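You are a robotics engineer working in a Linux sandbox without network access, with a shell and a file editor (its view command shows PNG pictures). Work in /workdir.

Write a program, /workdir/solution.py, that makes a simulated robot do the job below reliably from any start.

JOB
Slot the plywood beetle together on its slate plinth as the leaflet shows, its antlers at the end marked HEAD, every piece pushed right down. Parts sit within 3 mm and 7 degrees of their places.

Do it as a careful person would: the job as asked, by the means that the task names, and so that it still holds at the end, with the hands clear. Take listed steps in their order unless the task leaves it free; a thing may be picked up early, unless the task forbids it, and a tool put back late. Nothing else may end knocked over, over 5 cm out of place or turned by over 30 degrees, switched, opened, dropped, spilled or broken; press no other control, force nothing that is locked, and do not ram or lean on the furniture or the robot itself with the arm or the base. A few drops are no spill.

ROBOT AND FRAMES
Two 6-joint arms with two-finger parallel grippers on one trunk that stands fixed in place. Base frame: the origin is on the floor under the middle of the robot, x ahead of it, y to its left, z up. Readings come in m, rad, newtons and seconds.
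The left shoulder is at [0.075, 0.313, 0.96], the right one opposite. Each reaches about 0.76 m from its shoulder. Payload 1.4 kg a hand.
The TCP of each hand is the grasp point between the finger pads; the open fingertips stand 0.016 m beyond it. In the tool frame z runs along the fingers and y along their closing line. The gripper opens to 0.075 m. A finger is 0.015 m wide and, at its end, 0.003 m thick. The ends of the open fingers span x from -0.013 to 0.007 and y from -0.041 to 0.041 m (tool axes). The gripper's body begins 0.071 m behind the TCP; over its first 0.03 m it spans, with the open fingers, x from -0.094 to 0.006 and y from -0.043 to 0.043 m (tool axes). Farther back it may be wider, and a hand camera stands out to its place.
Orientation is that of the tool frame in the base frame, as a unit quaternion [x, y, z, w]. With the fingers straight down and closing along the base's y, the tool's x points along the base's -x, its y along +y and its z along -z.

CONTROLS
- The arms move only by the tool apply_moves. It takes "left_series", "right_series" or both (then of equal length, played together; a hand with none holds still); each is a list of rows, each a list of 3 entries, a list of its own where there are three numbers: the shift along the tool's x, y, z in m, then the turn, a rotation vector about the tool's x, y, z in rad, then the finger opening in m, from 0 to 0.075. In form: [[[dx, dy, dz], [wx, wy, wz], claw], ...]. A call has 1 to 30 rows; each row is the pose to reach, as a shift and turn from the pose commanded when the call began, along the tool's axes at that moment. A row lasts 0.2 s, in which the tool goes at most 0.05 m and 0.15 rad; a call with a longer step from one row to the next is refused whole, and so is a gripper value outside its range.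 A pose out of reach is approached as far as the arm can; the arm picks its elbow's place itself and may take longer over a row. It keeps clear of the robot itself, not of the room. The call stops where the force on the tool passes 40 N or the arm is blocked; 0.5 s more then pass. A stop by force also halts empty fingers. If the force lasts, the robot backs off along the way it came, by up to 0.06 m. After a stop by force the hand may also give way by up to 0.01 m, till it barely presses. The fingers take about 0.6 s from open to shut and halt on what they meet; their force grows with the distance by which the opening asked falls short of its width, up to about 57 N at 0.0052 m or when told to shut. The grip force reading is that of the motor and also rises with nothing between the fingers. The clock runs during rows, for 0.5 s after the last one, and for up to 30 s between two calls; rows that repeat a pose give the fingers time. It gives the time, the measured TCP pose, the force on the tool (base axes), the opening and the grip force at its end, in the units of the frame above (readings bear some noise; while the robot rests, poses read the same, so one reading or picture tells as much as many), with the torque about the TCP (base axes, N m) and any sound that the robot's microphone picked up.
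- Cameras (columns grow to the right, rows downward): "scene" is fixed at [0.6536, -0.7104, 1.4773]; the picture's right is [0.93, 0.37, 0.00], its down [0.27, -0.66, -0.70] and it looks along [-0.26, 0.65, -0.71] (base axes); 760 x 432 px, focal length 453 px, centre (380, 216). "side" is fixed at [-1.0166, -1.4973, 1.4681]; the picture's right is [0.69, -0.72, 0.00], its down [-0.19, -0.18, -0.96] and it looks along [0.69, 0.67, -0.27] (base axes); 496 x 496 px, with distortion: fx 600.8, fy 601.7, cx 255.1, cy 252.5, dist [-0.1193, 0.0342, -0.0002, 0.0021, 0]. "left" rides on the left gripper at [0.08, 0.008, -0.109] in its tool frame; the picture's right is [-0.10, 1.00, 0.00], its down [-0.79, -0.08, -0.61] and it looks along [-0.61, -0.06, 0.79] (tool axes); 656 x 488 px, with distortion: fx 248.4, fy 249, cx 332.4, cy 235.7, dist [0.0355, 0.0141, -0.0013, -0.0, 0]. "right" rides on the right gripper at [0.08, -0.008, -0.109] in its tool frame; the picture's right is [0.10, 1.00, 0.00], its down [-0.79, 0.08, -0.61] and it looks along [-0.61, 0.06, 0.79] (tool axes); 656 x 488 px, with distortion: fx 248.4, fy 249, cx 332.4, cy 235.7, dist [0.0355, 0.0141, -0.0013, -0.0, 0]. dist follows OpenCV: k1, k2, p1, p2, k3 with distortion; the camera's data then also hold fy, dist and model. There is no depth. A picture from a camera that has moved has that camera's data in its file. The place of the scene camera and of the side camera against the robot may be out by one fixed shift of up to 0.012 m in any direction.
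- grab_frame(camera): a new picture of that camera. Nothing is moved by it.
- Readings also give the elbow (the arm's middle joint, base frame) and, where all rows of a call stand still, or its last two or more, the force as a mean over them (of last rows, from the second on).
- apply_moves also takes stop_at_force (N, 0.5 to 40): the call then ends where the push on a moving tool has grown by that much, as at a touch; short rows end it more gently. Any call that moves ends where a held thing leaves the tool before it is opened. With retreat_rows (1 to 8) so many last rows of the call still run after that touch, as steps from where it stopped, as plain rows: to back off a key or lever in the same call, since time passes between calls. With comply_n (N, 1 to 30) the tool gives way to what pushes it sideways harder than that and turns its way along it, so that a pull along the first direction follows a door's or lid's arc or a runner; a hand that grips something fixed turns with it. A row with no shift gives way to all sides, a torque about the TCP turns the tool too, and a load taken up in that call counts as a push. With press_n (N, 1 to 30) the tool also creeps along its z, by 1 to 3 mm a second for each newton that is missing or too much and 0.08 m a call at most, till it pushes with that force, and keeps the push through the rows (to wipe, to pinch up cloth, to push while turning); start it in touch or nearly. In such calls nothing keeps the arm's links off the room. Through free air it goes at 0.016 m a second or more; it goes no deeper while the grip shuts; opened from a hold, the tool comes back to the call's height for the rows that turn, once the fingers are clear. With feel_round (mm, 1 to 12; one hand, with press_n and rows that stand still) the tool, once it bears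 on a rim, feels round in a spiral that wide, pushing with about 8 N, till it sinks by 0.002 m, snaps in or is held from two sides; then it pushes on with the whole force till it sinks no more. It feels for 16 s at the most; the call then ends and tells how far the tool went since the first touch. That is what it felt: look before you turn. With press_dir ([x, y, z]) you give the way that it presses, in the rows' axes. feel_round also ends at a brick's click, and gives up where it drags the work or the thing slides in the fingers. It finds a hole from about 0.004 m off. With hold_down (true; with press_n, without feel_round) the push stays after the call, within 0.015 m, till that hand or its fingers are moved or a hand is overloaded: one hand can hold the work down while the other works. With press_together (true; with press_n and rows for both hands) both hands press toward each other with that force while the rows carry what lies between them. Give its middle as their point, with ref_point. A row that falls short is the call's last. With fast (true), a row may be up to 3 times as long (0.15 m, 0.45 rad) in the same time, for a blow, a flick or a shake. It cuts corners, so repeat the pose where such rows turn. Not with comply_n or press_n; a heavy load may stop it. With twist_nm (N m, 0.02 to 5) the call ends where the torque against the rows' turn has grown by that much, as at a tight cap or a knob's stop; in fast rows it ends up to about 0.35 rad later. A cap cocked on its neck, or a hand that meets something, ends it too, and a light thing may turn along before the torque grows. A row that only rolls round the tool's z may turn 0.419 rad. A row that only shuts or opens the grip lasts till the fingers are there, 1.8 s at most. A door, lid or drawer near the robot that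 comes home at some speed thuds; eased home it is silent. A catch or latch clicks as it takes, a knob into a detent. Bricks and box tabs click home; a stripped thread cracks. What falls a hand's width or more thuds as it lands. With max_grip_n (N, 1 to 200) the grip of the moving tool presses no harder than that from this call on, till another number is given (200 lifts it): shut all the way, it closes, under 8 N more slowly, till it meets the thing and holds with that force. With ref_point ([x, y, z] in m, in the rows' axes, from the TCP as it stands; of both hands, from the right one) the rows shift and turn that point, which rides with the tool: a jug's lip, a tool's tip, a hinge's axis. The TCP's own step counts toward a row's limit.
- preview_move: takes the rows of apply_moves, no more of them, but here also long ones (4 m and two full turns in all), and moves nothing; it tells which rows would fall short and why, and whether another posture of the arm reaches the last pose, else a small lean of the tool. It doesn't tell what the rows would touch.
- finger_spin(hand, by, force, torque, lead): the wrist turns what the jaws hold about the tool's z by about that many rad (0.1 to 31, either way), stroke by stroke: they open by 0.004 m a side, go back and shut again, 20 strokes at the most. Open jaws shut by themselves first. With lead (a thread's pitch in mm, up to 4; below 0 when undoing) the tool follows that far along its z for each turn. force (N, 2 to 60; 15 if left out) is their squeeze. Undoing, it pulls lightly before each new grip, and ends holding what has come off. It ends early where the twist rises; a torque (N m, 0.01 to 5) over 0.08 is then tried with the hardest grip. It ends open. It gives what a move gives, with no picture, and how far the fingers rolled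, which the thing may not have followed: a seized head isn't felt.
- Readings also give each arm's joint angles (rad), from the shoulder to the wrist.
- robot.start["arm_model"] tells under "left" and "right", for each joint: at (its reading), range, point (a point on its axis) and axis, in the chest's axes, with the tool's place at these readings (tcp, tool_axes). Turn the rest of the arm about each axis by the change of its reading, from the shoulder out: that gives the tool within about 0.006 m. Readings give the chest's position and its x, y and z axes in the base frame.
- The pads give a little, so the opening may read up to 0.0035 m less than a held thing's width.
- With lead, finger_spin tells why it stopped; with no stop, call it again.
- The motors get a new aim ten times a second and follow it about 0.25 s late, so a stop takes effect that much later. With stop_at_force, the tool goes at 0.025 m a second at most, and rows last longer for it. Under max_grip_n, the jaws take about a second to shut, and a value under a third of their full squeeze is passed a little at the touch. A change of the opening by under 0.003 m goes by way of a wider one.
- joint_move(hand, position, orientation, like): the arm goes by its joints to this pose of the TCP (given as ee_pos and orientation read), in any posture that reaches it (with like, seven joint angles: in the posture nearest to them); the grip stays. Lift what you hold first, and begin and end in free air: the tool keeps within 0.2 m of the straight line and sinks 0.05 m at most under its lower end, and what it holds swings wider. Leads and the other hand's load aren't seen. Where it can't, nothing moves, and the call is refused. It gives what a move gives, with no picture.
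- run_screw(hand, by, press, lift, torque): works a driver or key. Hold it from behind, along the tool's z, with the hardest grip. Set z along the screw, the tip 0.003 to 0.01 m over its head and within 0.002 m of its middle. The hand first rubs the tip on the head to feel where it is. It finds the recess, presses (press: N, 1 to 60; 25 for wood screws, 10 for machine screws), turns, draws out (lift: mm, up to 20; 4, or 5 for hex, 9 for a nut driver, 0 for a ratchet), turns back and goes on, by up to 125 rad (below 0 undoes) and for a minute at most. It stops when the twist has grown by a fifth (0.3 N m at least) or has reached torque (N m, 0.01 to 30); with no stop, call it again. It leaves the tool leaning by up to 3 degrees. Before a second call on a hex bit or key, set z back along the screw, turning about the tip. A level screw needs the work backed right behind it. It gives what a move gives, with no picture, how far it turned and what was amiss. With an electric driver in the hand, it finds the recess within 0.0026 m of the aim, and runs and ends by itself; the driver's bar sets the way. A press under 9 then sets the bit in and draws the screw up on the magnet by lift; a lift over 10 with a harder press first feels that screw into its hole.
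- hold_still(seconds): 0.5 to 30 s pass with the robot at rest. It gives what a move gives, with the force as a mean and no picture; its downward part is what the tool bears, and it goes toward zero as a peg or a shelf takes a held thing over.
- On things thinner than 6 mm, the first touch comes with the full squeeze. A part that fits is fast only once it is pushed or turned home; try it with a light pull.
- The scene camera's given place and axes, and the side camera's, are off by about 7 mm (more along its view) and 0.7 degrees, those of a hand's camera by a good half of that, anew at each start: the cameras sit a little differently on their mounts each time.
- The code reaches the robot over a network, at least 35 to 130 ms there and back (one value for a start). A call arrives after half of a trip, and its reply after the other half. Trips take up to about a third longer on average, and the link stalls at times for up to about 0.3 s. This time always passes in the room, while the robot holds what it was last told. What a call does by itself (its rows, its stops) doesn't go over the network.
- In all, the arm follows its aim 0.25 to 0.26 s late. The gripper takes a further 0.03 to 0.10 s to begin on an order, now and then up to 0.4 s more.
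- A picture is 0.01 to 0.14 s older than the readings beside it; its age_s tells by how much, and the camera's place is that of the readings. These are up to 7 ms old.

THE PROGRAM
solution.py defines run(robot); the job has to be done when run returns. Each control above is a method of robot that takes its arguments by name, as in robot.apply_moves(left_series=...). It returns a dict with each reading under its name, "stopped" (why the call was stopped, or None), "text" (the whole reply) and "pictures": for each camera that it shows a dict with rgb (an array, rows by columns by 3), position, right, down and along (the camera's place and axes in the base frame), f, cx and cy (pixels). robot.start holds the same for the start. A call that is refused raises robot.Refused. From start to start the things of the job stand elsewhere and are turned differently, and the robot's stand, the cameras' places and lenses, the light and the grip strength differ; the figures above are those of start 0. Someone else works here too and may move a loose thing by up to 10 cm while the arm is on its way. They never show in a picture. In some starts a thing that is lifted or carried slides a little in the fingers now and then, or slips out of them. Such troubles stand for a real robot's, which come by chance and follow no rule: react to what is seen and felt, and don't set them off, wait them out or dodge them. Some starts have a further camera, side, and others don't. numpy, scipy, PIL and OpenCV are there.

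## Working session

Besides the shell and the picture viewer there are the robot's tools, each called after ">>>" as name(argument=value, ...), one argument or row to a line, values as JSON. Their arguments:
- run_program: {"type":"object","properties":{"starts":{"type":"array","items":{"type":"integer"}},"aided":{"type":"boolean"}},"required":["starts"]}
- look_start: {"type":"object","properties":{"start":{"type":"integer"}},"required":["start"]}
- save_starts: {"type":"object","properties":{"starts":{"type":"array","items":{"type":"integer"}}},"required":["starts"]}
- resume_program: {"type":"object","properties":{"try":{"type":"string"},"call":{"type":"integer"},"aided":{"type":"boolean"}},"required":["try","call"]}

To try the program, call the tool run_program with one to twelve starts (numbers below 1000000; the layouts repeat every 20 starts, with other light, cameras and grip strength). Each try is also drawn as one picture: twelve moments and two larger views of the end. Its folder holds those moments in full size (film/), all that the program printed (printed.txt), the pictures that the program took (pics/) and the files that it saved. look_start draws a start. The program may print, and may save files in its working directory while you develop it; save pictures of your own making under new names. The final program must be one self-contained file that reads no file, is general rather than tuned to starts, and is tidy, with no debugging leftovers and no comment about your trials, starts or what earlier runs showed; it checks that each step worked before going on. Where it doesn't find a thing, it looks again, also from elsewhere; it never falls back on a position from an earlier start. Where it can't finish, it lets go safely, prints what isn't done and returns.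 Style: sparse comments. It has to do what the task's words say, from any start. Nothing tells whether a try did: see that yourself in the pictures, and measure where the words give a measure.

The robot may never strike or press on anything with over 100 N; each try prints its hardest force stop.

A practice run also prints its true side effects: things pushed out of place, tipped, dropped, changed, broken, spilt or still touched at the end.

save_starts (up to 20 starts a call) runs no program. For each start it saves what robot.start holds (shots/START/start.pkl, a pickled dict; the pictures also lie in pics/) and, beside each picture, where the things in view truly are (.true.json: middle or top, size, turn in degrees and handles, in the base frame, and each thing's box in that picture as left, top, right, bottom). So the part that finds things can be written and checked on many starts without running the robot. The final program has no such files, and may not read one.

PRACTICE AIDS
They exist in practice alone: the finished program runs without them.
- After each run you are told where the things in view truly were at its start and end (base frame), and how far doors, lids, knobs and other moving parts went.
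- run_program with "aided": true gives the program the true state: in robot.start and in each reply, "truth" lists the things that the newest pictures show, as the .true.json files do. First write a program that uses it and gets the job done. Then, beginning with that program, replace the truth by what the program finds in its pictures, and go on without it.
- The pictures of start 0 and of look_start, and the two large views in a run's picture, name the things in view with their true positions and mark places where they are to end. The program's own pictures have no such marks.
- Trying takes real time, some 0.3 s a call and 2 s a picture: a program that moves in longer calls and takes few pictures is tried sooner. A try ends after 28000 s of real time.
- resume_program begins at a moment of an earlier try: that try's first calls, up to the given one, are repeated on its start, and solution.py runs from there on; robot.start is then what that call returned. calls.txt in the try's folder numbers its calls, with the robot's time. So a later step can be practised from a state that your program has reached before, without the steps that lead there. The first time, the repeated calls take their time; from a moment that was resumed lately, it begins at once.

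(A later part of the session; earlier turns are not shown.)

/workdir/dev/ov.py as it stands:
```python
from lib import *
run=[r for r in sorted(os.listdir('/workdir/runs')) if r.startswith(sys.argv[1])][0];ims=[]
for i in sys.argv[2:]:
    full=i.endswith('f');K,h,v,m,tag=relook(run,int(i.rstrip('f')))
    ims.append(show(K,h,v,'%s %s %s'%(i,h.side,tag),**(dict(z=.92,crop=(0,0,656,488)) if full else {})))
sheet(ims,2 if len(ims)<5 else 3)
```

>>> run_program(
  starts=[80,87,88,92,103,104],
)

```text
start 80: the program ran to its end; ended at 292 s after 187 calls; force stops 1, the hardest at 40 N; side effects: beetle spine is still touched; picture: runs/020_start80/film.png
truly, at the start (base frame, m): slate plinth middle [0.522, 0.025, 0.746], turned -163.0 degrees; leg arch middle [0.435, -0.225, 0.774], turned -90.0 degrees; leg arch middle [0.505, -0.225, 0.774], turned -90.0 degrees; leg arch middle [0.575, -0.225, 0.774], turned -90.0 degrees; beetle spine middle [0.65, -0.28, 0.778], turned -90.0 degrees; antlers middle [0.655, 0.37, 0.78], turned -90.0 degrees; head piece middle [0.46, 0.37, 0.765], turned -90.0 degrees; neck shield middle [0.59, 0.37, 0.768], turned -90.0 degrees; middle rib middle [0.435, 0.25, 0.769], turned -90.0 degrees; large rib middle [0.545, 0.25, 0.774], turned -90.0 degrees; large rib middle [0.6, 0.25, 0.774], turned -90.0 degrees; large rib middle [0.655, 0.25, 0.774], turned -90.0 degrees; middle rib middle [0.49, 0.25, 0.769], turned -90.0 degrees; tail rib middle [0.525, 0.37, 0.765], turned -90.0 degrees; wing case middle [0.505, -0.36, 0.769], turned -90.0 degrees; wing case middle [0.575, -0.36, 0.769], turned -90.0 degrees
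truly, at the end (base frame, m): slate plinth middle [0.522, 0.025, 0.746], turned -163.0 degrees; leg arch middle [0.589, 0.046, 0.77], turned -73.0 degrees; leg arch middle [0.535, 0.03, 0.77], turned -73.0 degrees; leg arch middle [0.455, 0.004, 0.77], turned -73.0 degrees; beetle spine middle [0.616, -0.166, 0.816], turned -111.0 degrees; antlers middle [0.655, 0.37, 0.78], turned -90.0 degrees; head piece middle [0.46, 0.37, 0.765], turned -90.0 degrees; neck shield middle [0.59, 0.37, 0.768], turned -90.0 degrees; middle rib middle [0.435, 0.25, 0.769], turned -90.0 degrees; large rib middle [0.545, 0.25, 0.774], turned -90.0 degrees; large rib middle [0.6, 0.25, 0.774], turned -90.0 degrees; large rib middle [0.655, 0.25, 0.774], turned -90.0 degrees; middle rib middle [0.49, 0.25, 0.769], turned -90.0 degrees; tail rib middle [0.525, 0.37, 0.765], turned -90.0 degrees; wing case middle [0.505, -0.36, 0.769], turned -90.0 degrees; wing case middle [0.575, -0.359, 0.769], turned -90.0 degrees
Stuck('the spine does not go in') 3

start 87: the program ran to its end; ended at 694 s after 390 calls; force stops 2, the hardest at 40 N; side effects: beetle jaws is still touched; picture: runs/020_start87/film.png
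truly, at the start (base frame, m): slate plinth middle [0.469, 0.128, 0.746], turned 171.0 degrees; leg arch middle [0.385, -0.175, 0.774], turned -90.0 degrees; leg arch middle [0.455, -0.175, 0.774], turned -90.0 degrees; leg arch middle [0.525, -0.175, 0.774], turned -90.0 degrees; beetle spine middle [0.6, -0.23, 0.778], turned -90.0 degrees; antlers middle [0.605, 0.42, 0.78], turned -90.0 degrees; head piece middle [0.41, 0.42, 0.765], turned -90.0 degrees; neck shield middle [0.54, 0.42, 0.768], turned -90.0 degrees; middle rib middle [0.385, 0.3, 0.769], turned -90.0 degrees; large rib middle [0.495, 0.3, 0.774], turned -90.0 degrees; large rib middle [0.55, 0.3, 0.774], turned -90.0 degrees; large rib middle [0.605, 0.3, 0.774], turned -90.0 degrees; middle rib middle [0.44, 0.3, 0.769], turned -90.0 degrees; tail rib middle [0.475, 0.42, 0.765], turned -90.0 degrees; wing case middle [0.455, -0.31, 0.769], turned -90.0 degrees; wing case middle [0.525, -0.31, 0.769], turned -90.0 degrees
truly, at the end (base frame, m): slate plinth middle [0.469, 0.128, 0.746], turned 171.0 degrees; leg arch middle [0.538, 0.115, 0.775], turned -100.0 degrees; leg arch middle [0.483, 0.124, 0.773], turned -99.0 degrees; leg arch middle [0.401, 0.139, 0.77], turned -99.0 degrees; beetle spine middle [0.469, 0.126, 0.807], turned 170.0 degrees; antlers middle [0.566, 0.108, 0.845], turned -100.0 degrees; head piece middle [0.41, 0.42, 0.765], turned -90.0 degrees; neck shield middle [0.523, 0.115, 0.821], turned -100.0 degrees; middle rib middle [0.496, 0.12, 0.821], turned 80.0 degrees; large rib middle [0.468, 0.125, 0.824], turned 80.0 degrees; large rib middle [0.441, 0.13, 0.824], turned 80.0 degrees; large rib middle [0.413, 0.135, 0.823], turned 80.0 degrees; middle rib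 middle [0.386, 0.14, 0.817], turned 80.0 degrees; tail rib middle [0.358, 0.145, 0.812], turned 80.0 degrees; wing case middle [0.455, -0.31, 0.769], turned -90.0 degrees; wing case middle [0.525, -0.31, 0.769], turned -90.0 degrees
Stuck('the antlers does not go in') 11

start 88: the program ran to its end; ended at 562 s after 322 calls; force stops 0; side effects: none; picture: runs/020_start88/film.png
truly, at the start (base frame, m): slate plinth middle [0.491, -0.039, 0.746], turned -80.0 degrees; leg arch middle [0.385, -0.275, 0.774], turned -90.0 degrees; leg arch middle [0.455, -0.275, 0.774], turned -90.0 degrees; leg arch middle [0.525, -0.275, 0.774], turned -90.0 degrees; beetle spine middle [0.6, -0.33, 0.778], turned -90.0 degrees; antlers middle [0.605, 0.32, 0.78], turned -90.0 degrees; head piece middle [0.41, 0.32, 0.765], turned -90.0 degrees; neck shield middle [0.54, 0.32, 0.768], turned -90.0 degrees; middle rib middle [0.385, 0.2, 0.769], turned -90.0 degrees; large rib middle [0.495, 0.2, 0.774], turned -90.0 degrees; large rib middle [0.55, 0.2, 0.774], turned -90.0 degrees; large rib middle [0.605, 0.2, 0.774], turned -90.0 degrees; middle rib middle [0.44, 0.2, 0.769], turned -90.0 degrees; tail rib middle [0.475, 0.32, 0.765], turned -90.0 degrees; wing case middle [0.455, -0.41, 0.769], turned -90.0 degrees; wing case middle [0.525, -0.41, 0.769], turned -90.0 degrees
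truly, at the end (base frame, m): slate plinth middle [0.491, -0.038, 0.746], turned -80.0 degrees; leg arch middle [0.478, 0.03, 0.77], turned -170.0 degrees; leg arch middle [0.488, -0.025, 0.77], turned -170.0 degrees; leg arch middle [0.502, -0.108, 0.77], turned -170.0 degrees; beetle spine middle [0.49, -0.038, 0.803], turned -81.0 degrees; antlers middle [0.605, 0.32, 0.78], turned -90.0 degrees; head piece middle [0.41, 0.32, 0.765], turned -90.0 degrees; neck shield middle [0.481, 0.017, 0.816], turned -171.0 degrees; middle rib middle [0.485, -0.011, 0.817], turned 9.0 degrees; large rib middle [0.49, -0.038, 0.821], turned 9.0 degrees; large rib middle [0.494, -0.066, 0.821], turned 9.0 degrees; large rib middle [0.499, -0.094, 0.821], turned 9.0 degrees; middle rib middle [0.504, -0.121, 0.817], turned -170.0 degrees; tail rib middle [0.324, -0.054, 0.759], turned 91.0 degrees; wing case middle [0.455, -0.41, 0.769], turned -90.0 degrees; wing case middle [0.525, -0.41, 0.769], turned -90.0 degrees
Stuck('the tail rib is not where it was') 10

start 92: the program ran to its end; ended at 256 s after 141 calls; force stops 0; side effects: none; picture: runs/020_start92/film.png
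truly, at the start (base frame, m): slate plinth middle [0.548, 0.075, 0.746], turned -99.0 degrees; leg arch middle [0.435, -0.175, 0.774], turned -90.0 degrees; leg arch middle [0.505, -0.175, 0.774], turned -90.0 degrees; leg arch middle [0.575, -0.175, 0.774], turned -90.0 degrees; beetle spine middle [0.65, -0.23, 0.778], turned -90.0 degrees; antlers middle [0.655, 0.42, 0.78], turned -90.0 degrees; head piece middle [0.46, 0.42, 0.765], turned -90.0 degrees; neck shield middle [0.59, 0.42, 0.768], turned -90.0 degrees; middle rib middle [0.435, 0.3, 0.769], turned -90.0 degrees; large rib middle [0.545, 0.3, 0.774], turned -90.0 degrees; large rib middle [0.6, 0.3, 0.774], turned -90.0 degrees; large rib middle [0.655, 0.3, 0.774], turned -90.0 degrees; middle rib middle [0.49, 0.3, 0.769], turned -90.0 degrees; tail rib middle [0.525, 0.42, 0.765], turned -90.0 degrees; wing case middle [0.505, -0.31, 0.769], turned -90.0 degrees; wing case middle [0.575, -0.31, 0.769], turned -90.0 degrees
truly, at the end (base frame, m): slate plinth middle [0.549, 0.075, 0.746], turned -99.0 degrees; leg arch middle [0.559, 0.144, 0.77], turned -9.0 degrees; leg arch middle [0.55, 0.089, 0.77], turned -9.0 degrees; leg arch middle [0.537, 0.006, 0.77], turned 171.0 degrees; beetle spine middle [0.64, 0.011, 0.753], turned -97.0 degrees; antlers middle [0.655, 0.42, 0.78], turned -90.0 degrees; head piece middle [0.46, 0.42, 0.765], turned -90.0 degrees; neck shield middle [0.59, 0.42, 0.768], turned -90.0 degrees; middle rib middle [0.435, 0.3, 0.769], turned -90.0 degrees; large rib middle [0.545, 0.3, 0.774], turned -90.0 degrees; large rib middle [0.6, 0.3, 0.774], turned -90.0 degrees; large rib middle [0.655, 0.3, 0.774], turned -90.0 degrees; middle rib middle [0.49,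 0.3, 0.769], turned -90.0 degrees; tail rib middle [0.525, 0.42, 0.765], turned -90.0 degrees; wing case middle [0.505, -0.31, 0.769], turned -90.0 degrees; wing case middle [0.575, -0.31, 0.769], turned -90.0 degrees
Slipped(<lib.Hand object at 0x7fa4780e96d0>) 3

start 103: the program ran to its end; ended at 873 s after 500 calls; force stops 0; side effects: none; picture: runs/020_start103/film.png
truly, at the start (base frame, m): slate plinth middle [0.405, 0.01, 0.746], turned -100.0 degrees; leg arch middle [0.285, -0.225, 0.774], turned -90.0 degrees; leg arch middle [0.355, -0.225, 0.774], turned -90.0 degrees; leg arch middle [0.425, -0.225, 0.774], turned -90.0 degrees; beetle spine middle [0.5, -0.28, 0.778], turned -90.0 degrees; antlers middle [0.505, 0.37, 0.78], turned -90.0 degrees; head piece middle [0.31, 0.37, 0.765], turned -90.0 degrees; neck shield middle [0.44, 0.37, 0.768], turned -90.0 degrees; middle rib middle [0.285, 0.25, 0.769], turned -90.0 degrees; large rib middle [0.395, 0.25, 0.774], turned -90.0 degrees; large rib middle [0.45, 0.25, 0.774], turned -90.0 degrees; large rib middle [0.505, 0.25, 0.774], turned -90.0 degrees; middle rib middle [0.34, 0.25, 0.769], turned -90.0 degrees; tail rib middle [0.375, 0.37, 0.765], turned -90.0 degrees; wing case middle [0.355, -0.36, 0.769], turned -90.0 degrees; wing case middle [0.425, -0.36, 0.769], turned -90.0 degrees
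truly, at the end (base frame, m): slate plinth middle [0.405, 0.01, 0.746], turned -100.0 degrees; leg arch middle [0.417, 0.079, 0.77], turned 170.0 degrees; leg arch middle [0.408, 0.024, 0.77], turned 170.0 degrees; leg arch middle [0.393, -0.059, 0.77], turned 170.0 degrees; beetle spine middle [0.405, 0.01, 0.803], turned -100.0 degrees; antlers middle [0.425, 0.12, 0.828], turned 170.0 degrees; head piece middle [0.42, 0.092, 0.812], turned 170.0 degrees; neck shield middle [0.415, 0.065, 0.816], turned -10.0 degrees; middle rib middle [0.41, 0.037, 0.817], turned 170.0 degrees; large rib middle [0.405, 0.01, 0.821], turned -11.0 degrees; large rib middle [0.4, -0.017, 0.821], turned 170.0 degrees; large rib middle [0.396, -0.045, 0.821], turned -11.0 degrees; middle rib middle [0.391, -0.073, 0.817], turned -10.0 degrees; tail rib middle [0.386, -0.1, 0.812], turned 165.0 degrees; wing case middle [0.374, -0.013, 0.836], turned 80.0 degrees; wing case middle [0.427, -0.022, 0.836], turned 80.0 degrees
done

start 104: the program ran to its end; ended at 728 s after 414 calls; force stops 0; side effects: none; picture: runs/020_start104/film.png
truly, at the start (base frame, m): slate plinth middle [0.319, 0.029, 0.746], turned 70.0 degrees; leg arch middle [0.235, -0.225, 0.774], turned -90.0 degrees; leg arch middle [0.305, -0.225, 0.774], turned -90.0 degrees; leg arch middle [0.375, -0.225, 0.774], turned -90.0 degrees; beetle spine middle [0.45, -0.28, 0.778], turned -90.0 degrees; antlers middle [0.455, 0.37, 0.78], turned -90.0 degrees; head piece middle [0.26, 0.37, 0.765], turned -90.0 degrees; neck shield middle [0.39, 0.37, 0.768], turned -90.0 degrees; middle rib middle [0.235, 0.25, 0.769], turned -90.0 degrees; large rib middle [0.345, 0.25, 0.774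], turned -90.0 degrees; large rib middle [0.4, 0.25, 0.774], turned -90.0 degrees; large rib middle [0.455, 0.25, 0.774], turned -90.0 degrees; middle rib middle [0.29, 0.25, 0.769], turned -90.0 degrees; tail rib middle [0.325, 0.37, 0.765], turned -90.0 degrees; wing case middle [0.305, -0.36, 0.769], turned -90.0 degrees; wing case middle [0.375, -0.36, 0.769], turned -90.0 degrees
truly, at the end (base frame, m): slate plinth middle [0.319, 0.029, 0.746], turned 70.0 degrees; leg arch middle [0.295, -0.037, 0.77], turned -20.0 degrees; leg arch middle [0.314, 0.015, 0.77], turned -20.0 degrees; leg arch middle [0.344, 0.094, 0.77], turned -20.0 degrees; beetle spine middle [0.319, 0.029, 0.803], turned 70.0 degrees; antlers middle [0.28, -0.076, 0.828], turned -21.0 degrees; head piece middle [0.29, -0.05, 0.812], turned 160.0 degrees; neck shield middle [0.3, -0.024, 0.816], turned -20.0 degrees; middle rib middle [0.309, 0.002, 0.817], turned -20.0 degrees; large rib middle [0.319, 0.029, 0.821], turned -20.0 degrees; large rib middle [0.329, 0.055, 0.821], turned -20.0 degrees; large rib middle [0.338, 0.081, 0.821], turned -20.0 degrees; middle rib middle [0.348, 0.107, 0.817], turned -20.0 degrees; tail rib middle [0.358, 0.133, 0.812], turned -21.0 degrees; wing case middle [0.354, 0.046, 0.836], turned 70.0 degrees; wing case middle [0.303, 0.065, 0.836], turned 70.0 degrees
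done
```

```bash
cd /workdir; dev/sm 020; dev/lg 020_start80 | tail -n 60
```

```text
== 020_start103 1460 s  16 call 498 cpu 84
leg p1 w1 | leg p2 w3 | leg p1 w0 | spine p1 w1 | large p1 w0 | large p1 w0 | large p1 w0 | middle p1 w0 | middle p1 w0 | neck p1 w0 R | tail p5 w0 R | antlers p1 w0 | head p1 w0 | wing p4 w5 R R R | wing p2 w2 R R | name p2 w6 | 
== 020_start104 1149 s  16 call 412 cpu 69
leg p1 w3 | leg p1 w1 R | leg p1 w2 | spine p1 w0 | large p1 w0 | large p1 w0 | large p1 w0 | middle p1 w0 | middle p1 w0 | neck p1 w0 R | tail p1 w0 | antlers p1 w0 | head p1 w0 | wing p1 w2 R | wing p1 w0 | name p1 w0 | 
== 020_start80  511 s  3 call 103 cpu 35
leg p1 w3 | leg/6 p2 w0 | leg/3 p1 w1 | spine/15 p14 w0 R | 
 373 !! apply_moves 114 stopped in row 4 (right hand): the force on the tool passed its limit at 40 N (the readings are from after the stop); the commanded pose is now the measured one stops so far: 1
 384 !! apply_moves 115 None stops so far: 1, the hardest at 40 N
 386 !! hold_still 116 None stops so far: 1, the hardest at 40 N
 390 !! hold_still 118 None stops so far: 1, the hardest at 40 N
 397 !! apply_moves 120 None right hand out of reach, approached as far as the arm can: row 13 (row 13: the arm would meet the other arm; short by 0.006 m and 0.017 rad) stops so far: 1, the hardest a
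== 020_start87 1164 s  11 call 289 cpu 53
leg p1 w2 | leg p1 w1 | leg p1 w0 | spine/3 p1 w0 | large p1 w0 | large p1 w0 | large/6 p1 w0 | middle p1 w0 | middle p1 w0 | neck p1 w0 | tail p1 w0 | antlers(relay)/6 p0 w0 | antlers p14 w0 R R R | 
 939 !! apply_moves 327 stopped in row 11 (right hand): the force on the tool passed its limit at 40 N (the readings are from after the stop); the commanded pose is now the measured one stops so far: 
 942 !! hold_still 328 None stops so far: 1, the hardest at 40 N
 945 !! hold_still 330 None stops so far: 1, the hardest at 40 N
 957 !! apply_moves 332 None stops so far: 1, the hardest at 40 N
 960 !! apply_moves 333 None stops so far: 1, the hardest at 40 N
== 020_start88  909 s  10 call 287 cpu 57
leg p1 w3 R R | leg p1 w3 | leg p1 w2 | spine/6 p1 w0 | large p1 w0 | large p1 w0 | large/9 p3 w0 | middle p1 w0 | middle/3 p1 w0 | neck p1 w0 | tail(relay) p0 w0 | tail p0 w0 | 
 892 !! apply_moves 309 None left hand out of reach, approached as far as the arm can: row 4 (row 4: the arm would meet the other arm; short by 0.031 m and 0.07 rad)
 894 !! apply_moves 310 None right hand out of reach, approached as far as the arm can: row 3 (row 3: the arm would meet the other arm; short by 0.029 m and 0.052 rad)
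 898 !! apply_moves 313 None right hand out of reach, approached as far as the arm can: row 1 (row 1: the arm would meet the other arm; short by 0.011 m and 0.017 rad)
 899 !! apply_moves 314 None right hand out of reach, approached as far as the arm can: row 1 (row 1: the arm would meet the other arm; short by 0.009 m and 0.017 rad)
 901 !! apply_moves 315 None right hand out of reach, approached as far as the arm can: row 1 (row 1: the arm would meet the other arm; short by 0.008 m and 0.017 rad)
== 020_start92  438 s  3 call 125 cpu 42
leg/3 p6 w4 R R R | leg/3 p1 w2 | leg/3 p1 w1 | spine/18 p0 w0 R R R | 
 422 !! apply_moves 134 stopped in row 1 (right hand): the held thing left the tool; the commanded pose is now the measured one stopped in row 1 (right hand): the held thing left the tool; the command
 430 END Slipped(<lib.Hand object at 0x7fa4780e96d0>)
 445 !! hold_still 146 None stops so far: 1, the hardest at 40 N
 446 LOOK 30 r enter 0.56/1476 held 0.62/216 [-15.4   0.2  -3.2  10.7 294.6  17.8]
 446 seen [-45.9 206.8  10.6  74.3 374.5 865.3]
 448 !! apply_moves 148 None right hand out of reach, approached as far as the arm can: row 1 (row 1: the arm would meet the other arm; short by 0.011 m and 0.052 rad) st
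 448 peck [-45.9 207.2  11.2  73.7 377.5 864. ] [ 2.3 -0.2 -1.9] [ 5. -5. -5.  0.  0. 14.]
 450 !! hold_still 149 None stops so far: 1, the hardest at 40 N
 451 LOOK 31 r enter 0.55/1495 held 0.61/216 [-15.4   0.2  -3.2  10.6 295.   17.9]
 451 seen [-45.9 206.7  10.7  72.1 375.7 864.8]
 453 !! apply_moves 151 None right hand out of reach, approached as far as the arm can: row 1 (row 1: the arm would meet the other arm; short by 0.011 m and 0.052 rad) st
 453 peck [-45.8 206.8  11.   71.8 376.4 863.9] [ 2.6  0.  -1.3] [ 5. -5. -5.  0.  0. 14.]
 455 !! hold_still 152 None stops so far: 1, the hardest at 40 N
 456 LOOK 32 l enter 0.61/1030 held 0.61/277 [-15.2   0.2  -2.9  10.6 294.4  17.9]
 458 !! hold_still 154 None stops so far: 1, the hardest at 40 N
 459 LOOK 33 r enter 0.55/1501 held 0.62/214 [-15.3   0.2  -3.   10.4 295.3  17.9]
 459 seen [-45.8 206.4  11.2  70.9 377.  864.1]
 461 !! apply_moves 156 None right hand out of reach, approached as far as the arm can: row 1 (row 1: the arm would meet the other arm; short by 0.011 m and 0.052 rad) st
 461 peck [-45.8 206.9  11.7  70.4 378.1 861.4] [ 2.2  0.1 -2.9] [ 5. -5. -5.  0.  0. 14.]
 463 !! hold_still 157 None stops so far: 1, the hardest at 40 N
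 464 LOOK 34 r enter 0.55/1502 held 0.61/215 [-15.4   0.2  -3.1  10.3 295.5  17.8]
 464 seen [-45.8 206.3  11.2  68.9 376.3 863.4]
 467 !! apply_moves 159 None right hand out of reach, approached as far as the arm can: row 1 (row 1: the arm would meet the other arm; short by 0.012 m and 0.052 rad) st
 467 peck [-45.6 206.8  11.8  68.4 376.9 862.5] [ 2.1  0.4 -1.7] [ 5. -5. -5.  0.  0. 14.]
 468 !! hold_still 160 None stops so far: 1, the hardest at 40 N
 470 LOOK 35 l enter 0.61/1017 held 0.60/280 [-15.6   0.2  -3.1  10.3 295.4  17.8]
 472 !! hold_still 162 None stops so far: 1, the hardest at 40 N
 473 LOOK 36 r enter 0.55/1494 held 0.62/216 [-15.5   0.2  -3.1  10.2 296.1  17.7]
 473 seen [-45.7 206.2  11.6  68.3 378.4 862. ]
 475 !! apply_moves 164 None right hand out of reach, approached as far as the arm can: row 1 (row 1: the arm would meet the other arm; short by 0.012 m and 0.052 rad) st
 475 peck [-45.7 206.5  12.   67.8 379.3 861.3] [ 2.5  0.3 -1.4] [ 5. -5. -5.  0.  0. 14.]
 477 !! hold_still 165 None stops so far: 1, the hardest at 40 N
 478 LOOK 37 l enter 0.61/1035 held 0.60/274 [-15.3   0.2  -3.   10.1 294.4  17.7]
 479 !! hold_still 167 None stops so far: 1, the hardest at 40 N
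 481 LOOK 38 r enter 0.55/1489 held 0.62/216 [-15.3   0.2  -3.1  10.  295.2  17.7]
 481 seen [-45.5 206.2  11.8  66.7 377.9 861.3]
 483 !! apply_moves 169 None right hand out of reach, approached as far as the arm can: row 1 (row 1: the arm would meet the other arm; short by 0.011 m and 0.052 rad) st
 483 peck [-45.4 206.7  12.3  66.4 378.3 860.4] [ 3.3  0.6 -1. ] [ 5. -5. -5.  0.  0. 14.]
 484 !! hold_still 170 None stops so far: 1, the hardest at 40 N
 485 LOOK 39 l enter 0.60/1037 held 0.60/277 [-15.3   0.2  -2.9  10.  294.6  17.7]
 487 !! hold_still 172 None stops so far: 1, the hardest at 40 N
 488 LOOK 40 r enter 0.55/1490 held 0.62/216 [-15.2   0.2  -3.    9.9 294.8  17.6]
 488 seen [-45.4 206.2  12.2  66.8 377.  860.7]
 490 !! apply_moves 174 None right hand out of reach, approached as far as the arm can: row 1 (row 1: the arm would meet the other arm; short by 0.012 m and 0.052 rad) st
 490 peck [-45.4 206.6  12.7  66.1 378.  859.8] [ 3.1  0.2 -1.2] [ 5. -5. -5.  0.  0. 14.]
 492 !! hold_still 175 None stops so far: 1, the hardest at 40 N
 493 LOOK 41 l enter 0.61/1043 held 0.60/281 [-15.2   0.2  -3.1   9.9 293.7  17.6]
 495 !! hold_still 177 None stops so far: 1, the hardest at 40 N
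 496 LOOK 42 r enter 0.55/1493 held 0.61/216 [-15.2   0.2  -3.1   9.7 293.8  17.5]
 496 seen [-45.1 206.3  12.4  66.3 376.1 858.9]
 499 !! apply_moves 179 None right hand out of reach, approached as far as the arm can: row 1 (row 1: the arm would meet the other arm; short by 0.011 m and 0.052 rad) st
 499 peck [-45.  206.7  12.7  65.3 377.  857.7] [ 3.3  0.9 -1.2] [ 5. -5. -5.  0.  0. 14.]
 500 !! hold_still 180 None stops so far: 1, the hardest at 40 N
 502 LOOK 43 l enter 0.62/1015 held 0.60/282 [-15.2   0.2  -3.1   9.7 293.2  17.5]
 503 !! hold_still 182 None stops so far: 1, the hardest at 40 N
 505 LOOK 44 r enter 0.55/1484 held 0.62/215 [-15.2   0.2  -3.1   9.6 293.7  17.5]
 505 seen [-45.1 206.2  12.4  64.3 376.6 858.1]
 505 END Stuck('the spine does not go in')
 507 !! hold_still 184 None stops so far: 1, the hardest at 40 N
 508 LOOK 45 l run 0.61/1007 held 0.60/281 [-15.2   0.2  -3.    9.6 293.8  17.5]
 509 !! hold_still 186 None stops so far: 1, the hardest at 40 N
 511 LOOK 46 r run 0.55/1509 held 0.62/215 [-15.2   0.2  -3.1   9.5 293.9  17.4]
```

View /workdir/runs/020_start80/film.png

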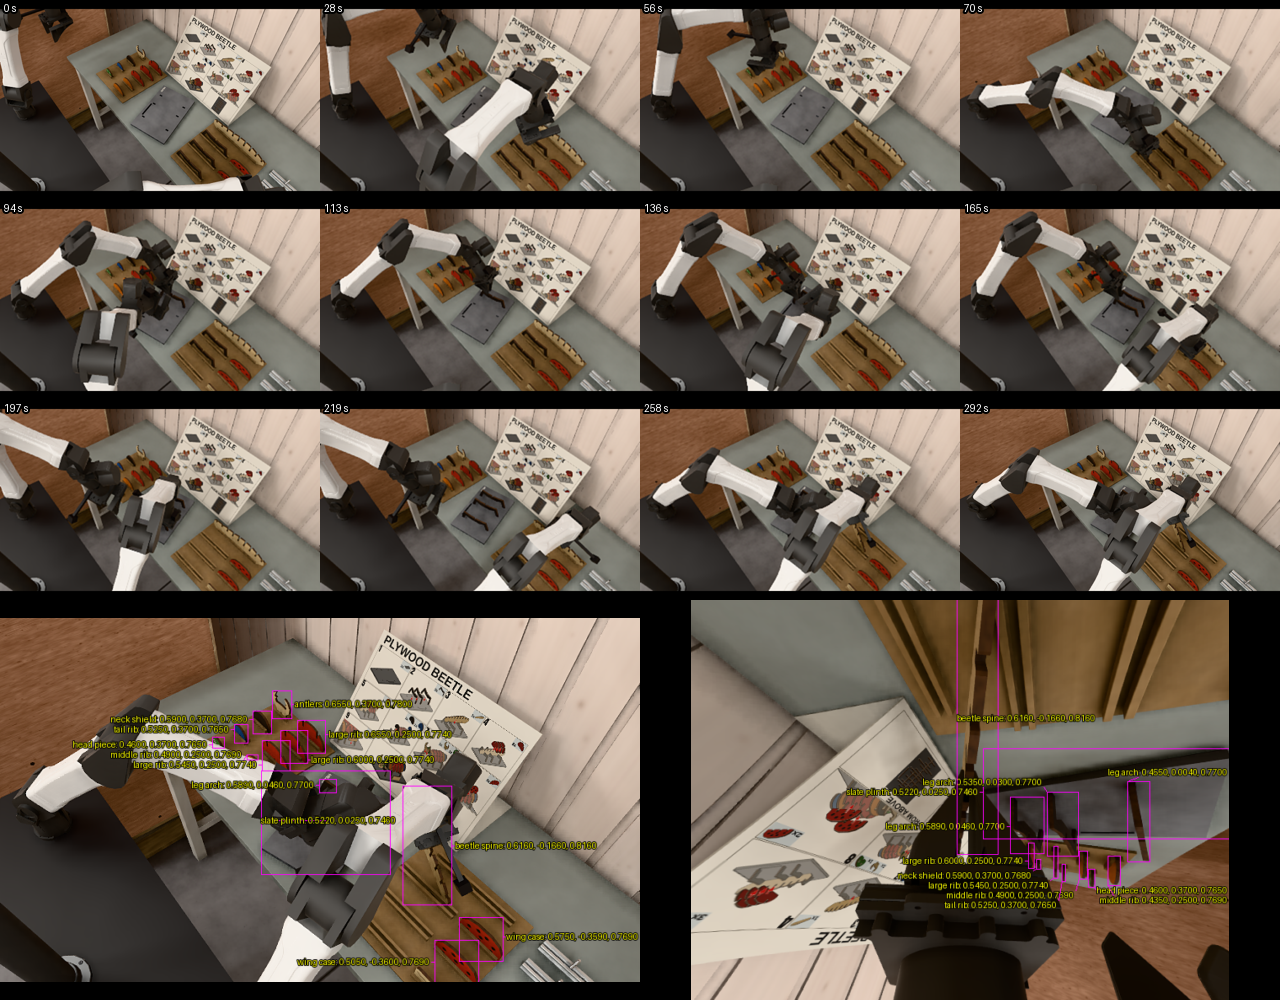

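```bash
cd /workdir; dev/lg 020_start80 230 | grep -v 'None stops so far' | sed -n '/===== spine/,+24p'; echo; dev/lg 020_start92 230 | grep -v 'None stops so far' | sed -n '/===== spine/,+24p'; echo;  dev/lg 020_start88 200 | sed -n '/===== tail/,+34p'
```

```text
 341 ===== spine right True cost 12.6 lean 15 tilt -24 [14.8  0.  60.2]
 352 LOOK 19 r grasp 0.54/1424
 354 grasp miss [ 0.6 -0.3 -3.1] [-0.4  0.5  1.6  0.   0.   0. ]
 356 grasp miss [-2.3 -0.4 -4.8] [ 0.1  0.3 -0.9  0.   0.   0. ]
 358 grasp miss [-1.2  0.6 -2.7] [-1.7 -0.1 -4.8  0.   0.   0. ]
 361 width 0.008
 373 !! apply_moves 114 stopped in row 4 (right hand): the force on the tool passed its limit at 40 N (the readings are from after the stop); the commanded pose is now the measured one stops so far: 1, the hardest at 40 N stopped 
 374 watch 6.2 [-0.9 -0.7  0.8  0.6  0.6 -0.5]
 388 LOOK 20 l observe 0.59/976 held 0.60/185 [-3.7  0.  -6.1 -0.5 56.4  7.2]
 391 LOOK 21 r observe 0.53/1358 held 0.60/154 [-3.4 -0.  -5.4 -0.4 60.7 11. ]
 397 !! apply_moves 120 None right hand out of reach, approached as far as the arm can: row 13 (row 13: the arm would meet the other arm; short by 0.006 m and 0.017 rad) stops so far: 1, the hardest at 40 N
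 397 peck [-29.1 332.8 -16.  389.   30.9 847.5] [ 20.1 -16.3 -10.1] [-2.7  0.4 -5.   0.   0.   0. ]
 398 !! apply_moves 121 None right hand out of reach, approached as far as the arm can: row 1 (row 1: the arm would meet the other arm; short by 0.021 m and 0.052 rad) stops so far: 1, the hardest at 40 N
 398 pressed [-26.9 331.7 -16.2 384.5  25.3 831.1] [  6.6 -17.1  -9.7]
 405 refit spine 143.0 [-10.8   0.   -0.1   2.6 227.6   1.3]
 405 LOOK 22 l settled 0.60/1048 held 0.59/288 [-14.5   0.   -4.6   2.2 286.4  12.4]
 405 seen [-44.5 206.8   9.   84.8 359.  876.6]
 408 !! apply_moves 125 None right hand out of reach, approached as far as the arm can: row 1 (row 1: the arm would meet the other arm; short by 0.031 m and 0.087 rad) stops so far: 1, the hardest at 40 N
 408 pressed [-44.9 208.3   9.6  83.6 362.  869.9] [ 1.9  0.3 -2.3]
 413 LOOK 23 l settled 0.60/1034 held 0.59/284 [-15.8   0.   -3.9   3.4 291.5  13.1]
 413 seen [-45.5 207.2   9.6  83.2 364.4 869.7]
 415 !! apply_moves 129 None right hand out of reach, approached as far as the arm can: row 1 (row 1: the arm would meet the other arm; short by 0.012 m and 0.052 rad) stops so far: 1, the hardest at 40 N
 415 peck [-45.7 207.8  10.1  82.1 365.8 868.6] [ 2.9  0.6 -1.7] [-2.7  0.4 -5.   0.   0.   0. ]
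 418 LOOK 24 l enter 0.61/1048 held 0.61/274 [-16.    0.   -3.7   3.9 292.7  13.3]
 422 LOOK 25 r enter 0.56/1456 held 0.61/213 [-15.4   0.2  -3.5   9.3 292.1  16. ]

 398 ===== spine right True cost 20.5 lean 18 tilt -36 [47.1  0.  59.7]
 406 LOOK 28 r grasp 0.55/1633
 408 grasp miss [ 1.3 -0.6 -1.7] [-1.3  0.1  1.4  0.   0.   2.2]
 412 width 0.0081
 421 watch 2.2 [-0.1 -0.9  1.2  0.6 -0.5 -0.4]
 422 !! apply_moves 134 stopped in row 1 (right hand): the held thing left the tool; the commanded pose is now the measured one stopped in row 1 (right hand): the held thing left the tool; the commanded pose is now the measured on
 426 refit spine 6.7 [ -8.5   0.1  -8.8  -4.6 -14.    3.1]
 426 LOOK 29 r observe 0.47/1106 held 0.09/207 [ -9.7   0.1 -13.1  -4.5 -53.5   3.7] spine 0.09/207
 430 END Slipped(<lib.Hand object at 0x7fa4780e96d0>)
 434 refit spine 0.9 [ -1.2   0.    8.6  -0.1 -22.3  -0.7]
 434 LOOK 30 l run 0.52/1800 held 0.08/267 [ -9.8   0.1 -12.5  -4.4 -48.3   3.9] spine 0.08/267
 438 refit spine 19.7 [-13.4  -0.   -3.9   0.5  73.4  -1.2]
 438 LOOK 31 r run 0.50/1054 held 0.13/142 [-23.2   0.  -16.7  -4.2  24.1   4.3] spine 0.13/142

 840 ===== tail rib left False cost 10.6 lean 0 tilt 0 [-2.  0. 30.]
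 847 LOOK 58 l grasp 0.55/1093 tail rib 0.33/52
 849 grasp miss [-2.8 -0.9 -1.4] [-0.1  0.2 -0.9  0.   0.   0.7]
 851 grasp miss [1.6 1.1 2. ] [-2.4 -0.2 -2.   0.   0.   0.7]
 853 width 0.0053
 869 watch 11.4 [ 0.2 -1.   1.   1.2  0.5 -1.4]
 878 LOOK 59 r observe 0.57/953 held 0.59/24 [ 0.7 -0.  -1.1 -0.1 -2.  -0.5]
 881 LOOK 60 l observe 0.58/657 held 0.58/42 [ 0.2  0.  -0.5 -0.9  0.5 -1.9] leg arch 0.32/74
 885 set down [-1.  -0.1 -0.4 -3.   4.2  2.3] [-2.8  2.  -0.4]
 890 LOOK 61 r set_down 0.58/972
 890 ===== tail rib right True cost 0.5 lean 0 tilt 6 [15.5  0.  24.8]
 892 !! apply_moves 309 None left hand out of reach, approached as far as the arm can: row 4 (row 4: the arm would meet the other arm; short by 0.031 m and 0.07 rad)
 894 !! apply_moves 310 None right hand out of reach, approached as far as the arm can: row 3 (row 3: the arm would meet the other arm; short by 0.029 m and 0.052 rad)
 896 LOOK 62 r grasp 0.60/991
 898 !! apply_moves 313 None right hand out of reach, approached as far as the arm can: row 1 (row 1: the arm would meet the other arm; short by 0.011 m and 0.017 rad)
 898 grasp miss [166.9 -96.9 153. ] [0.  0.7 1.7 0.  0.  2.3]
 899 !! apply_moves 314 None right hand out of reach, approached as far as the arm can: row 1 (row 1: the arm would meet the other arm; short by 0.009 m and 0.017 rad)
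 899 grasp miss [166.9 -96.8 153.1] [ 5.  -5.   5.   0.   0.   2.3]
 901 !! apply_moves 315 None right hand out of reach, approached as far as the arm can: row 1 (row 1: the arm would meet the other arm; short by 0.008 m and 0.017 rad)
 901 grasp miss [166.9 -96.8 153.1] [ 5.  -5.   5.   0.   0.   2.3]
 902 width 0.0
 905 !! apply_moves 318 None right hand out of reach, approached as far as the arm can: row 1 (row 1: the arm would meet the other arm; short by 0.01 m and 0.017 rad)
 905 END Stuck('the tail rib is not where it was')
 907 LOOK 63 l run 0.58/1235
 909 LOOK 64 r run 0.61/988
```

```bash
cd /workdir; dev/lg 020_start87 200 | grep -v 'None stops so far' | sed -n '/===== antlers/,+50p'; ls runs/020_start80 runs/020_start80/film | head -80 | tr '\n' ' '
```

```text
 818 ===== antlers left False cost 17.2 lean 6 tilt -6 [ 1.5  0.  33. ]
 826 LOOK 58 l grasp 0.47/898
 828 grasp miss [1.  0.6 2.1] [-1.4 -0.  -0.3  0.   0.   1.1]
 831 width 0.0053
 848 watch 15.7 [-0.1 -0.6  0.6  1.6  0.7  1.8]
 860 LOOK 59 r observe 0.61/755 held 0.60/19 [-1.5  0.  -2.3 -0.3  6.  -0.1]
 863 LOOK 60 l observe 0.55/463 held 0.57/88 [-0.   0.   0.5  2.2 -0.5 -2. ]
 868 set down [ 0.  -0.9  0.7 -0.1  3.  -5.8] [-0.3  0.3 -0.2]
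 874 LOOK 61 r set_down 0.62/817
 874 ===== antlers right True cost 5.8 lean 0 tilt -48 [30.2  0.  35.2]
 886 LOOK 62 r grasp 0.62/943
 888 grasp miss [ 0.1 -0.9  2.6] [-1.9 -0.4 -4.8  0.   0.  -0.6]
 891 grasp miss [0.9 0.3 0.5] [-2.1 -1.  -2.7  0.   0.  -0.6]
 894 width 0.0055
 903 watch 2.3 [-0.3 -1.4  1.9  0.2  0.3 -0.4]
 915 LOOK 63 l observe 0.60/511 held 0.46/105 [ 3.7 -0.1 -2.9  0.   1.2 -1.2]
 919 LOOK 64 r observe 0.56/1120 held 0.48/43 [ 1.5  0.1 -0.4  0.2  2.1  2.9] plinth 0.11/54
 925 peck [  4.7  -5.3  20.9 -14.5   4.3  -0.6] [-21.2 -14.    1. ] [-1.7 -1.1 -2.5  0.   0.  -0.6]
 930 LOOK 65 r enter 0.41/1121 held 0.52/42 [ 1.5  0.1 -0.3  0.2  2.2  4. ] plinth 0.14/52 middle rib 0.34/85 large rib 0.25/114 large rib 0.31/107 large rib 0.23/92
 930 seen [ 7.  -9.6 21.5 -9.7  5.3  5.8]
 939 !! apply_moves 327 stopped in row 11 (right hand): the force on the tool passed its limit at 40 N (the readings are from after the stop); the commanded pose is now the measured one stops so far: 
 939 peck [  5.6  -8.3  22.  -14.9  15.2   6.9] [2.9 0.  0.9] [-5.  -0.5 -2.5  0.   0.   2.3]
 943 LOOK 66 l enter 0.53/521 held 0.48/91 [ 3.4  0.1 -1.7  0.4  6.3  4. ] neck shield 0.23/62
 947 LOOK 67 r enter 0.44/1099 held 0.45/42 [ 2.5  0.1 -0.6  0.3  5.1  4.9] plinth 0.06/54 large rib 0.30/115 large rib 0.30/88
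 947 seen [  6.9  -7.9  21.4 -15.3  22.4   7.3]
 957 peck [  1.9 -10.2  12.5  -4.7   4.7  -0.9] [-8.5 -6.1 -0.1] [-5.  -0.7 -2.5  0.   0.   5.9]
 960 down [  1.8  -8.    4.5 -11.2  17.4   6.2] [-30.2 -17.5   0. ]
 964 pressed [  6.  -24.3 -11.5 -76.5  -8.9  12.2] [9.5 1.1 8. ]
 971 LOOK 68 l settled 0.61/496 held 0.42/77 [ 1.8  0.1  3.3  0.5 39.2  5. ]
 971 seen [ -0.  -11.9  10.5 -36.8  58.4   4.6]
 975 LOOK 69 r drive 0.55/1054 held 0.43/39 [ 2.4  0.1  2.9  0.3 39.8  5. ] plinth 0.16/75
 984 !! apply_moves 340 stopped in row 10 (right hand): the force on the tool passed its limit at 40 N (the readings are from after the stop); the commanded pose is now the measured one stops so far: 
 984 peck [ 5.   0.1 19.7 23.6 31.  -2.9] [-8.9 -5.7 -1.4] [-5.   1.7 -2.5  0.   0.   5.9]
 988 LOOK 70 l enter 0.57/518 held 0.50/91 [ 2.7  0.1  1.6  1.5 58.3  5.9] neck shield 0.24/55
 993 LOOK 71 r enter 0.34/1091 held 0.45/40 [ 2.7  0.1  1.6  1.5 58.3  5.9] plinth 0.33/64 spine 0.34/155 middle rib 0.24/87 large rib 0.20/124 large rib 0.17/108 large rib 0.10/62 neck shield 0.34/83
 993 seen [ 4.  -2.3 19.3 27.2 55.3  1.6]
1001 peck [ 7.5 -5.6 20.6 23.1 24.3 -8.7] [-1.1 -2.   4.7] [-5.   0.5 -2.5  0.   0.   6.6]
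1005 LOOK 72 l enter 0.62/521 held 0.55/97 [ 3.4  0.1  2.8  1.9 55.2  6.4]
1011 LOOK 73 r enter 0.44/1107 held 0.46/42 [ 3.3  0.1  3.3  1.8 55.3  7.2] plinth 0.34/69 large rib 0.29/122 large rib 0.33/104 large rib 0.29/79
1011 seen [ 9.2 -5.9 22.7 16.1 26.8  5.6]
1020 peck [  3.5  -4.8  22.2  28.9  26.8 -10.5] [-0.3 -2.2  4.1] [-5.  -1.9 -2.5  0.   0.   9.4]
1025 LOOK 74 l enter 0.62/520 held 0.49/95 [ 2.9  0.1  3.7  2.6 60.9  7.6]
1030 LOOK 75 r enter 0.45/1124 held 0.47/38 [ 3.   0.1  3.6  2.5 60.6  7.7] large rib 0.32/136 large rib 0.31/65
1030 seen [ 2.8 -4.3 22.3 28.  36.  -7.9]
1040 peck [ 2.7 -5.8 21.6 27.8 34.6 -5.1] [-6. -5.  4.] [-5.  -1.2 -2.5  0.   0.   5.6]
1045 LOOK 76 l enter 0.62/529 held 0.52/98 [ 2.2  0.1  4.4  3.2 58.3  8.1]
1050 LOOK 77 r enter 0.45/1139 held 0.42/35 [ 2.5  0.1  4.   3.3 56.7  8.2] large rib 0.31/138 large rib 0.32/64
1050 seen [ 1.3 -5.4 22.7 28.8 34.3 -3.1]
1059 peck [-1.  -5.2 23.4 35.3 38.2  7.6] [-9.1 -6.6  2.9] [-5.   1.1 -2.5  0.   0.   4.1]
1063 LOOK 78 l enter 0.62/517 held 0.52/93 [ 4.4  0.1  3.   3.7 58.8  8.5]
1068 LOOK 79 r enter 0.40/1106 held 0.41/43 [ 4.2  0.1  3.3  3.7 61.   8.8] plinth 0.20/71 middle rib 0.30/90 large rib 0.32/132 large rib 0.34/122 large rib 0.28/69
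runs/020_start80: c00.pkl c01.pkl c02.pkl c03.pkl calls.txt film film.png k001.pkl k002.pkl k003.pkl k004.pkl k005.pkl k006.pkl k007.pkl k008.pkl k009.pkl k010.pkl k011.pkl k012.pkl k013.pkl k014.pkl k015.pkl k016.pkl k017.pkl k018.pkl k019.pkl k020.pkl k021.pkl k022.pkl k023.pkl k024.pkl k025.pkl k026.pkl k027.pkl k028.pkl k029.pkl k030.pkl k031.pkl k032.pkl k033.pkl k034.pkl k035.pkl k036.pkl k037.pkl k038.pkl k039.pkl k040.pkl k041.pkl k042.pkl k043.pkl k044.pkl k045.pkl k046.pkl log.txt pics printed.txt solution.py  runs/020_start80/film: 00_0s.png 01_28s.png 02_56s.png 03_70s.png 04_94s.png 05_113s.png 06_136s.png 07_165s.png 08_197s.png 09_219s.png 10_258s.png 11_292s.png 
```

```bash
cd /workdir; cat dev/vw.py | head -40; cat runs/020_start80/calls.txt | sed -n 105,122p | cut -c1-200; cd dev; python ov.py 020_start80 19f 20f 21f 22f
```

```text
import pickle,cv2,numpy as np
def pics(run):
    L=pickle.load(open(f'/workdir/runs/{run}/log.pkl','rb'))
    return [dict(l[4]['pictures'][l[1]],side=l[1],tag=l[2],rd=l[3],truth=l[4].get('truth')) for l in L if l[0]=='pic']
def g(a,p=0.75): return (255*(a/255.)**p).astype(np.uint8)
def sheet(ims,cols,name='a'):
    h=max(i.shape[0] for i in ims);w=max(i.shape[1] for i in ims)
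    ims=[cv2.copyMakeBorder(i,0,h-i.shape[0],0,w-i.shape[1],0) for i in ims]
    while len(ims)%cols: ims.append(np.zeros_like(ims[0]))
    cv2.imwrite(f'/workdir/pics/{name}.png',np.vstack([np.hstack(ims[k:k+cols]) for k in range(0,len(ims),cols)]))
def lab(im,t):
    im=np.ascontiguousarray(im); cv2.putText(im,str(t),(3,16),0,0.55,(0,255,255),2); return im
from scipy.spatial.transform import Rotation as Rot
def K(c): return np.array([[c['f'],0,c['cx']],[0,c.get('fy',c['f']),c['cy']],[0,0,1.]])
def campose(c): return np.array(c['position']),Rot.from_matrix(np.array([c['right'],c['down'],c['along']]).T).as_matrix()
def proj(c,X,pose=None):
    p,R=pose or campose(c)
    Y=(np.asarray(X,float)-p)@R
    x,y=Y[...,0]/Y[...,2],Y[...,1]/Y[...,2]
    k1,k2,p1,p2,k3=c.get('dist',[0]*5); r=x*x+y*y; s=1+r*(k1+r*(k2+r*k3))
    return np.stack([c['f']*(x*s+2*p1*x*y+p2*(r+2*x*x))+c['cx'],c.get('fy',c['f'])*(y*s+p1*(r+2*y*y)+2*p2*x*y)+c['cy']],-1)
def rect(c,o,ex,ey,xr,yr,res,pose=None,p=0.75):
    xs=np.arange(xr[0],xr[1],res);ys=np.arange(yr[1],yr[0],-res)
    X=np.array(o)+xs[None,:,None]*np.array(ex)+ys[:,None,None]*np.array(ey)
    U=proj(c,X,pose).astype(np.float32)
    return g(cv2.remap(c['rgb'],U[...,0],U[...,1],cv2.INTER_CUBIC)[:,:,::-1],p)
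def grid(im,xr,yr,res,step=0.01,col=(255,255,0)):
    im=np.ascontiguousarray(im);o=im.copy()
    for k in range(int(np.ceil(xr[0]/step)),int(xr[1]/step)+1):
        u=int(round((k*step-xr[0])/res));cv2.line(o,(u,0),(u,im.shape[0]),col,1)
        cv2.putText(im,str(int(round(k*step*1000))),(u+1,im.shape[0]-3),0,0.35,(0,255,255),1)
    for k in range(int(np.ceil(yr[0]/step)),int(yr[1]/step)+1):
        v=int(round((yr[1]-k*step)/res));cv2.line(o,(0,v),(im.shape[1],v),col,1)
        cv2.putText(im,str(int(round(k*step*1000))),(1,v-2),0,0.35,(0,255,255),1)
    return cv2.addWeighted(im,0.75,o,0.25,0)
105 208.4 s hold_still
106 208.5 s grab_frame
107 211.4 s apply_moves
108 213.6 s apply_moves
109 215.9 s apply_moves
110 219.1 s apply_moves
111 220.5 s apply_moves
112 221.8 s apply_moves
113 225.2 s apply_moves
114 226.6 s apply_moves
115 233.1 s apply_moves
116 234.2 s hold_still
117 234.3 s grab_frame
118 235.8 s hold_still
119 235.9 s grab_frame
120 239.6 s apply_moves
121 240.5 s apply_moves
122 241.7 s apply_moves
```

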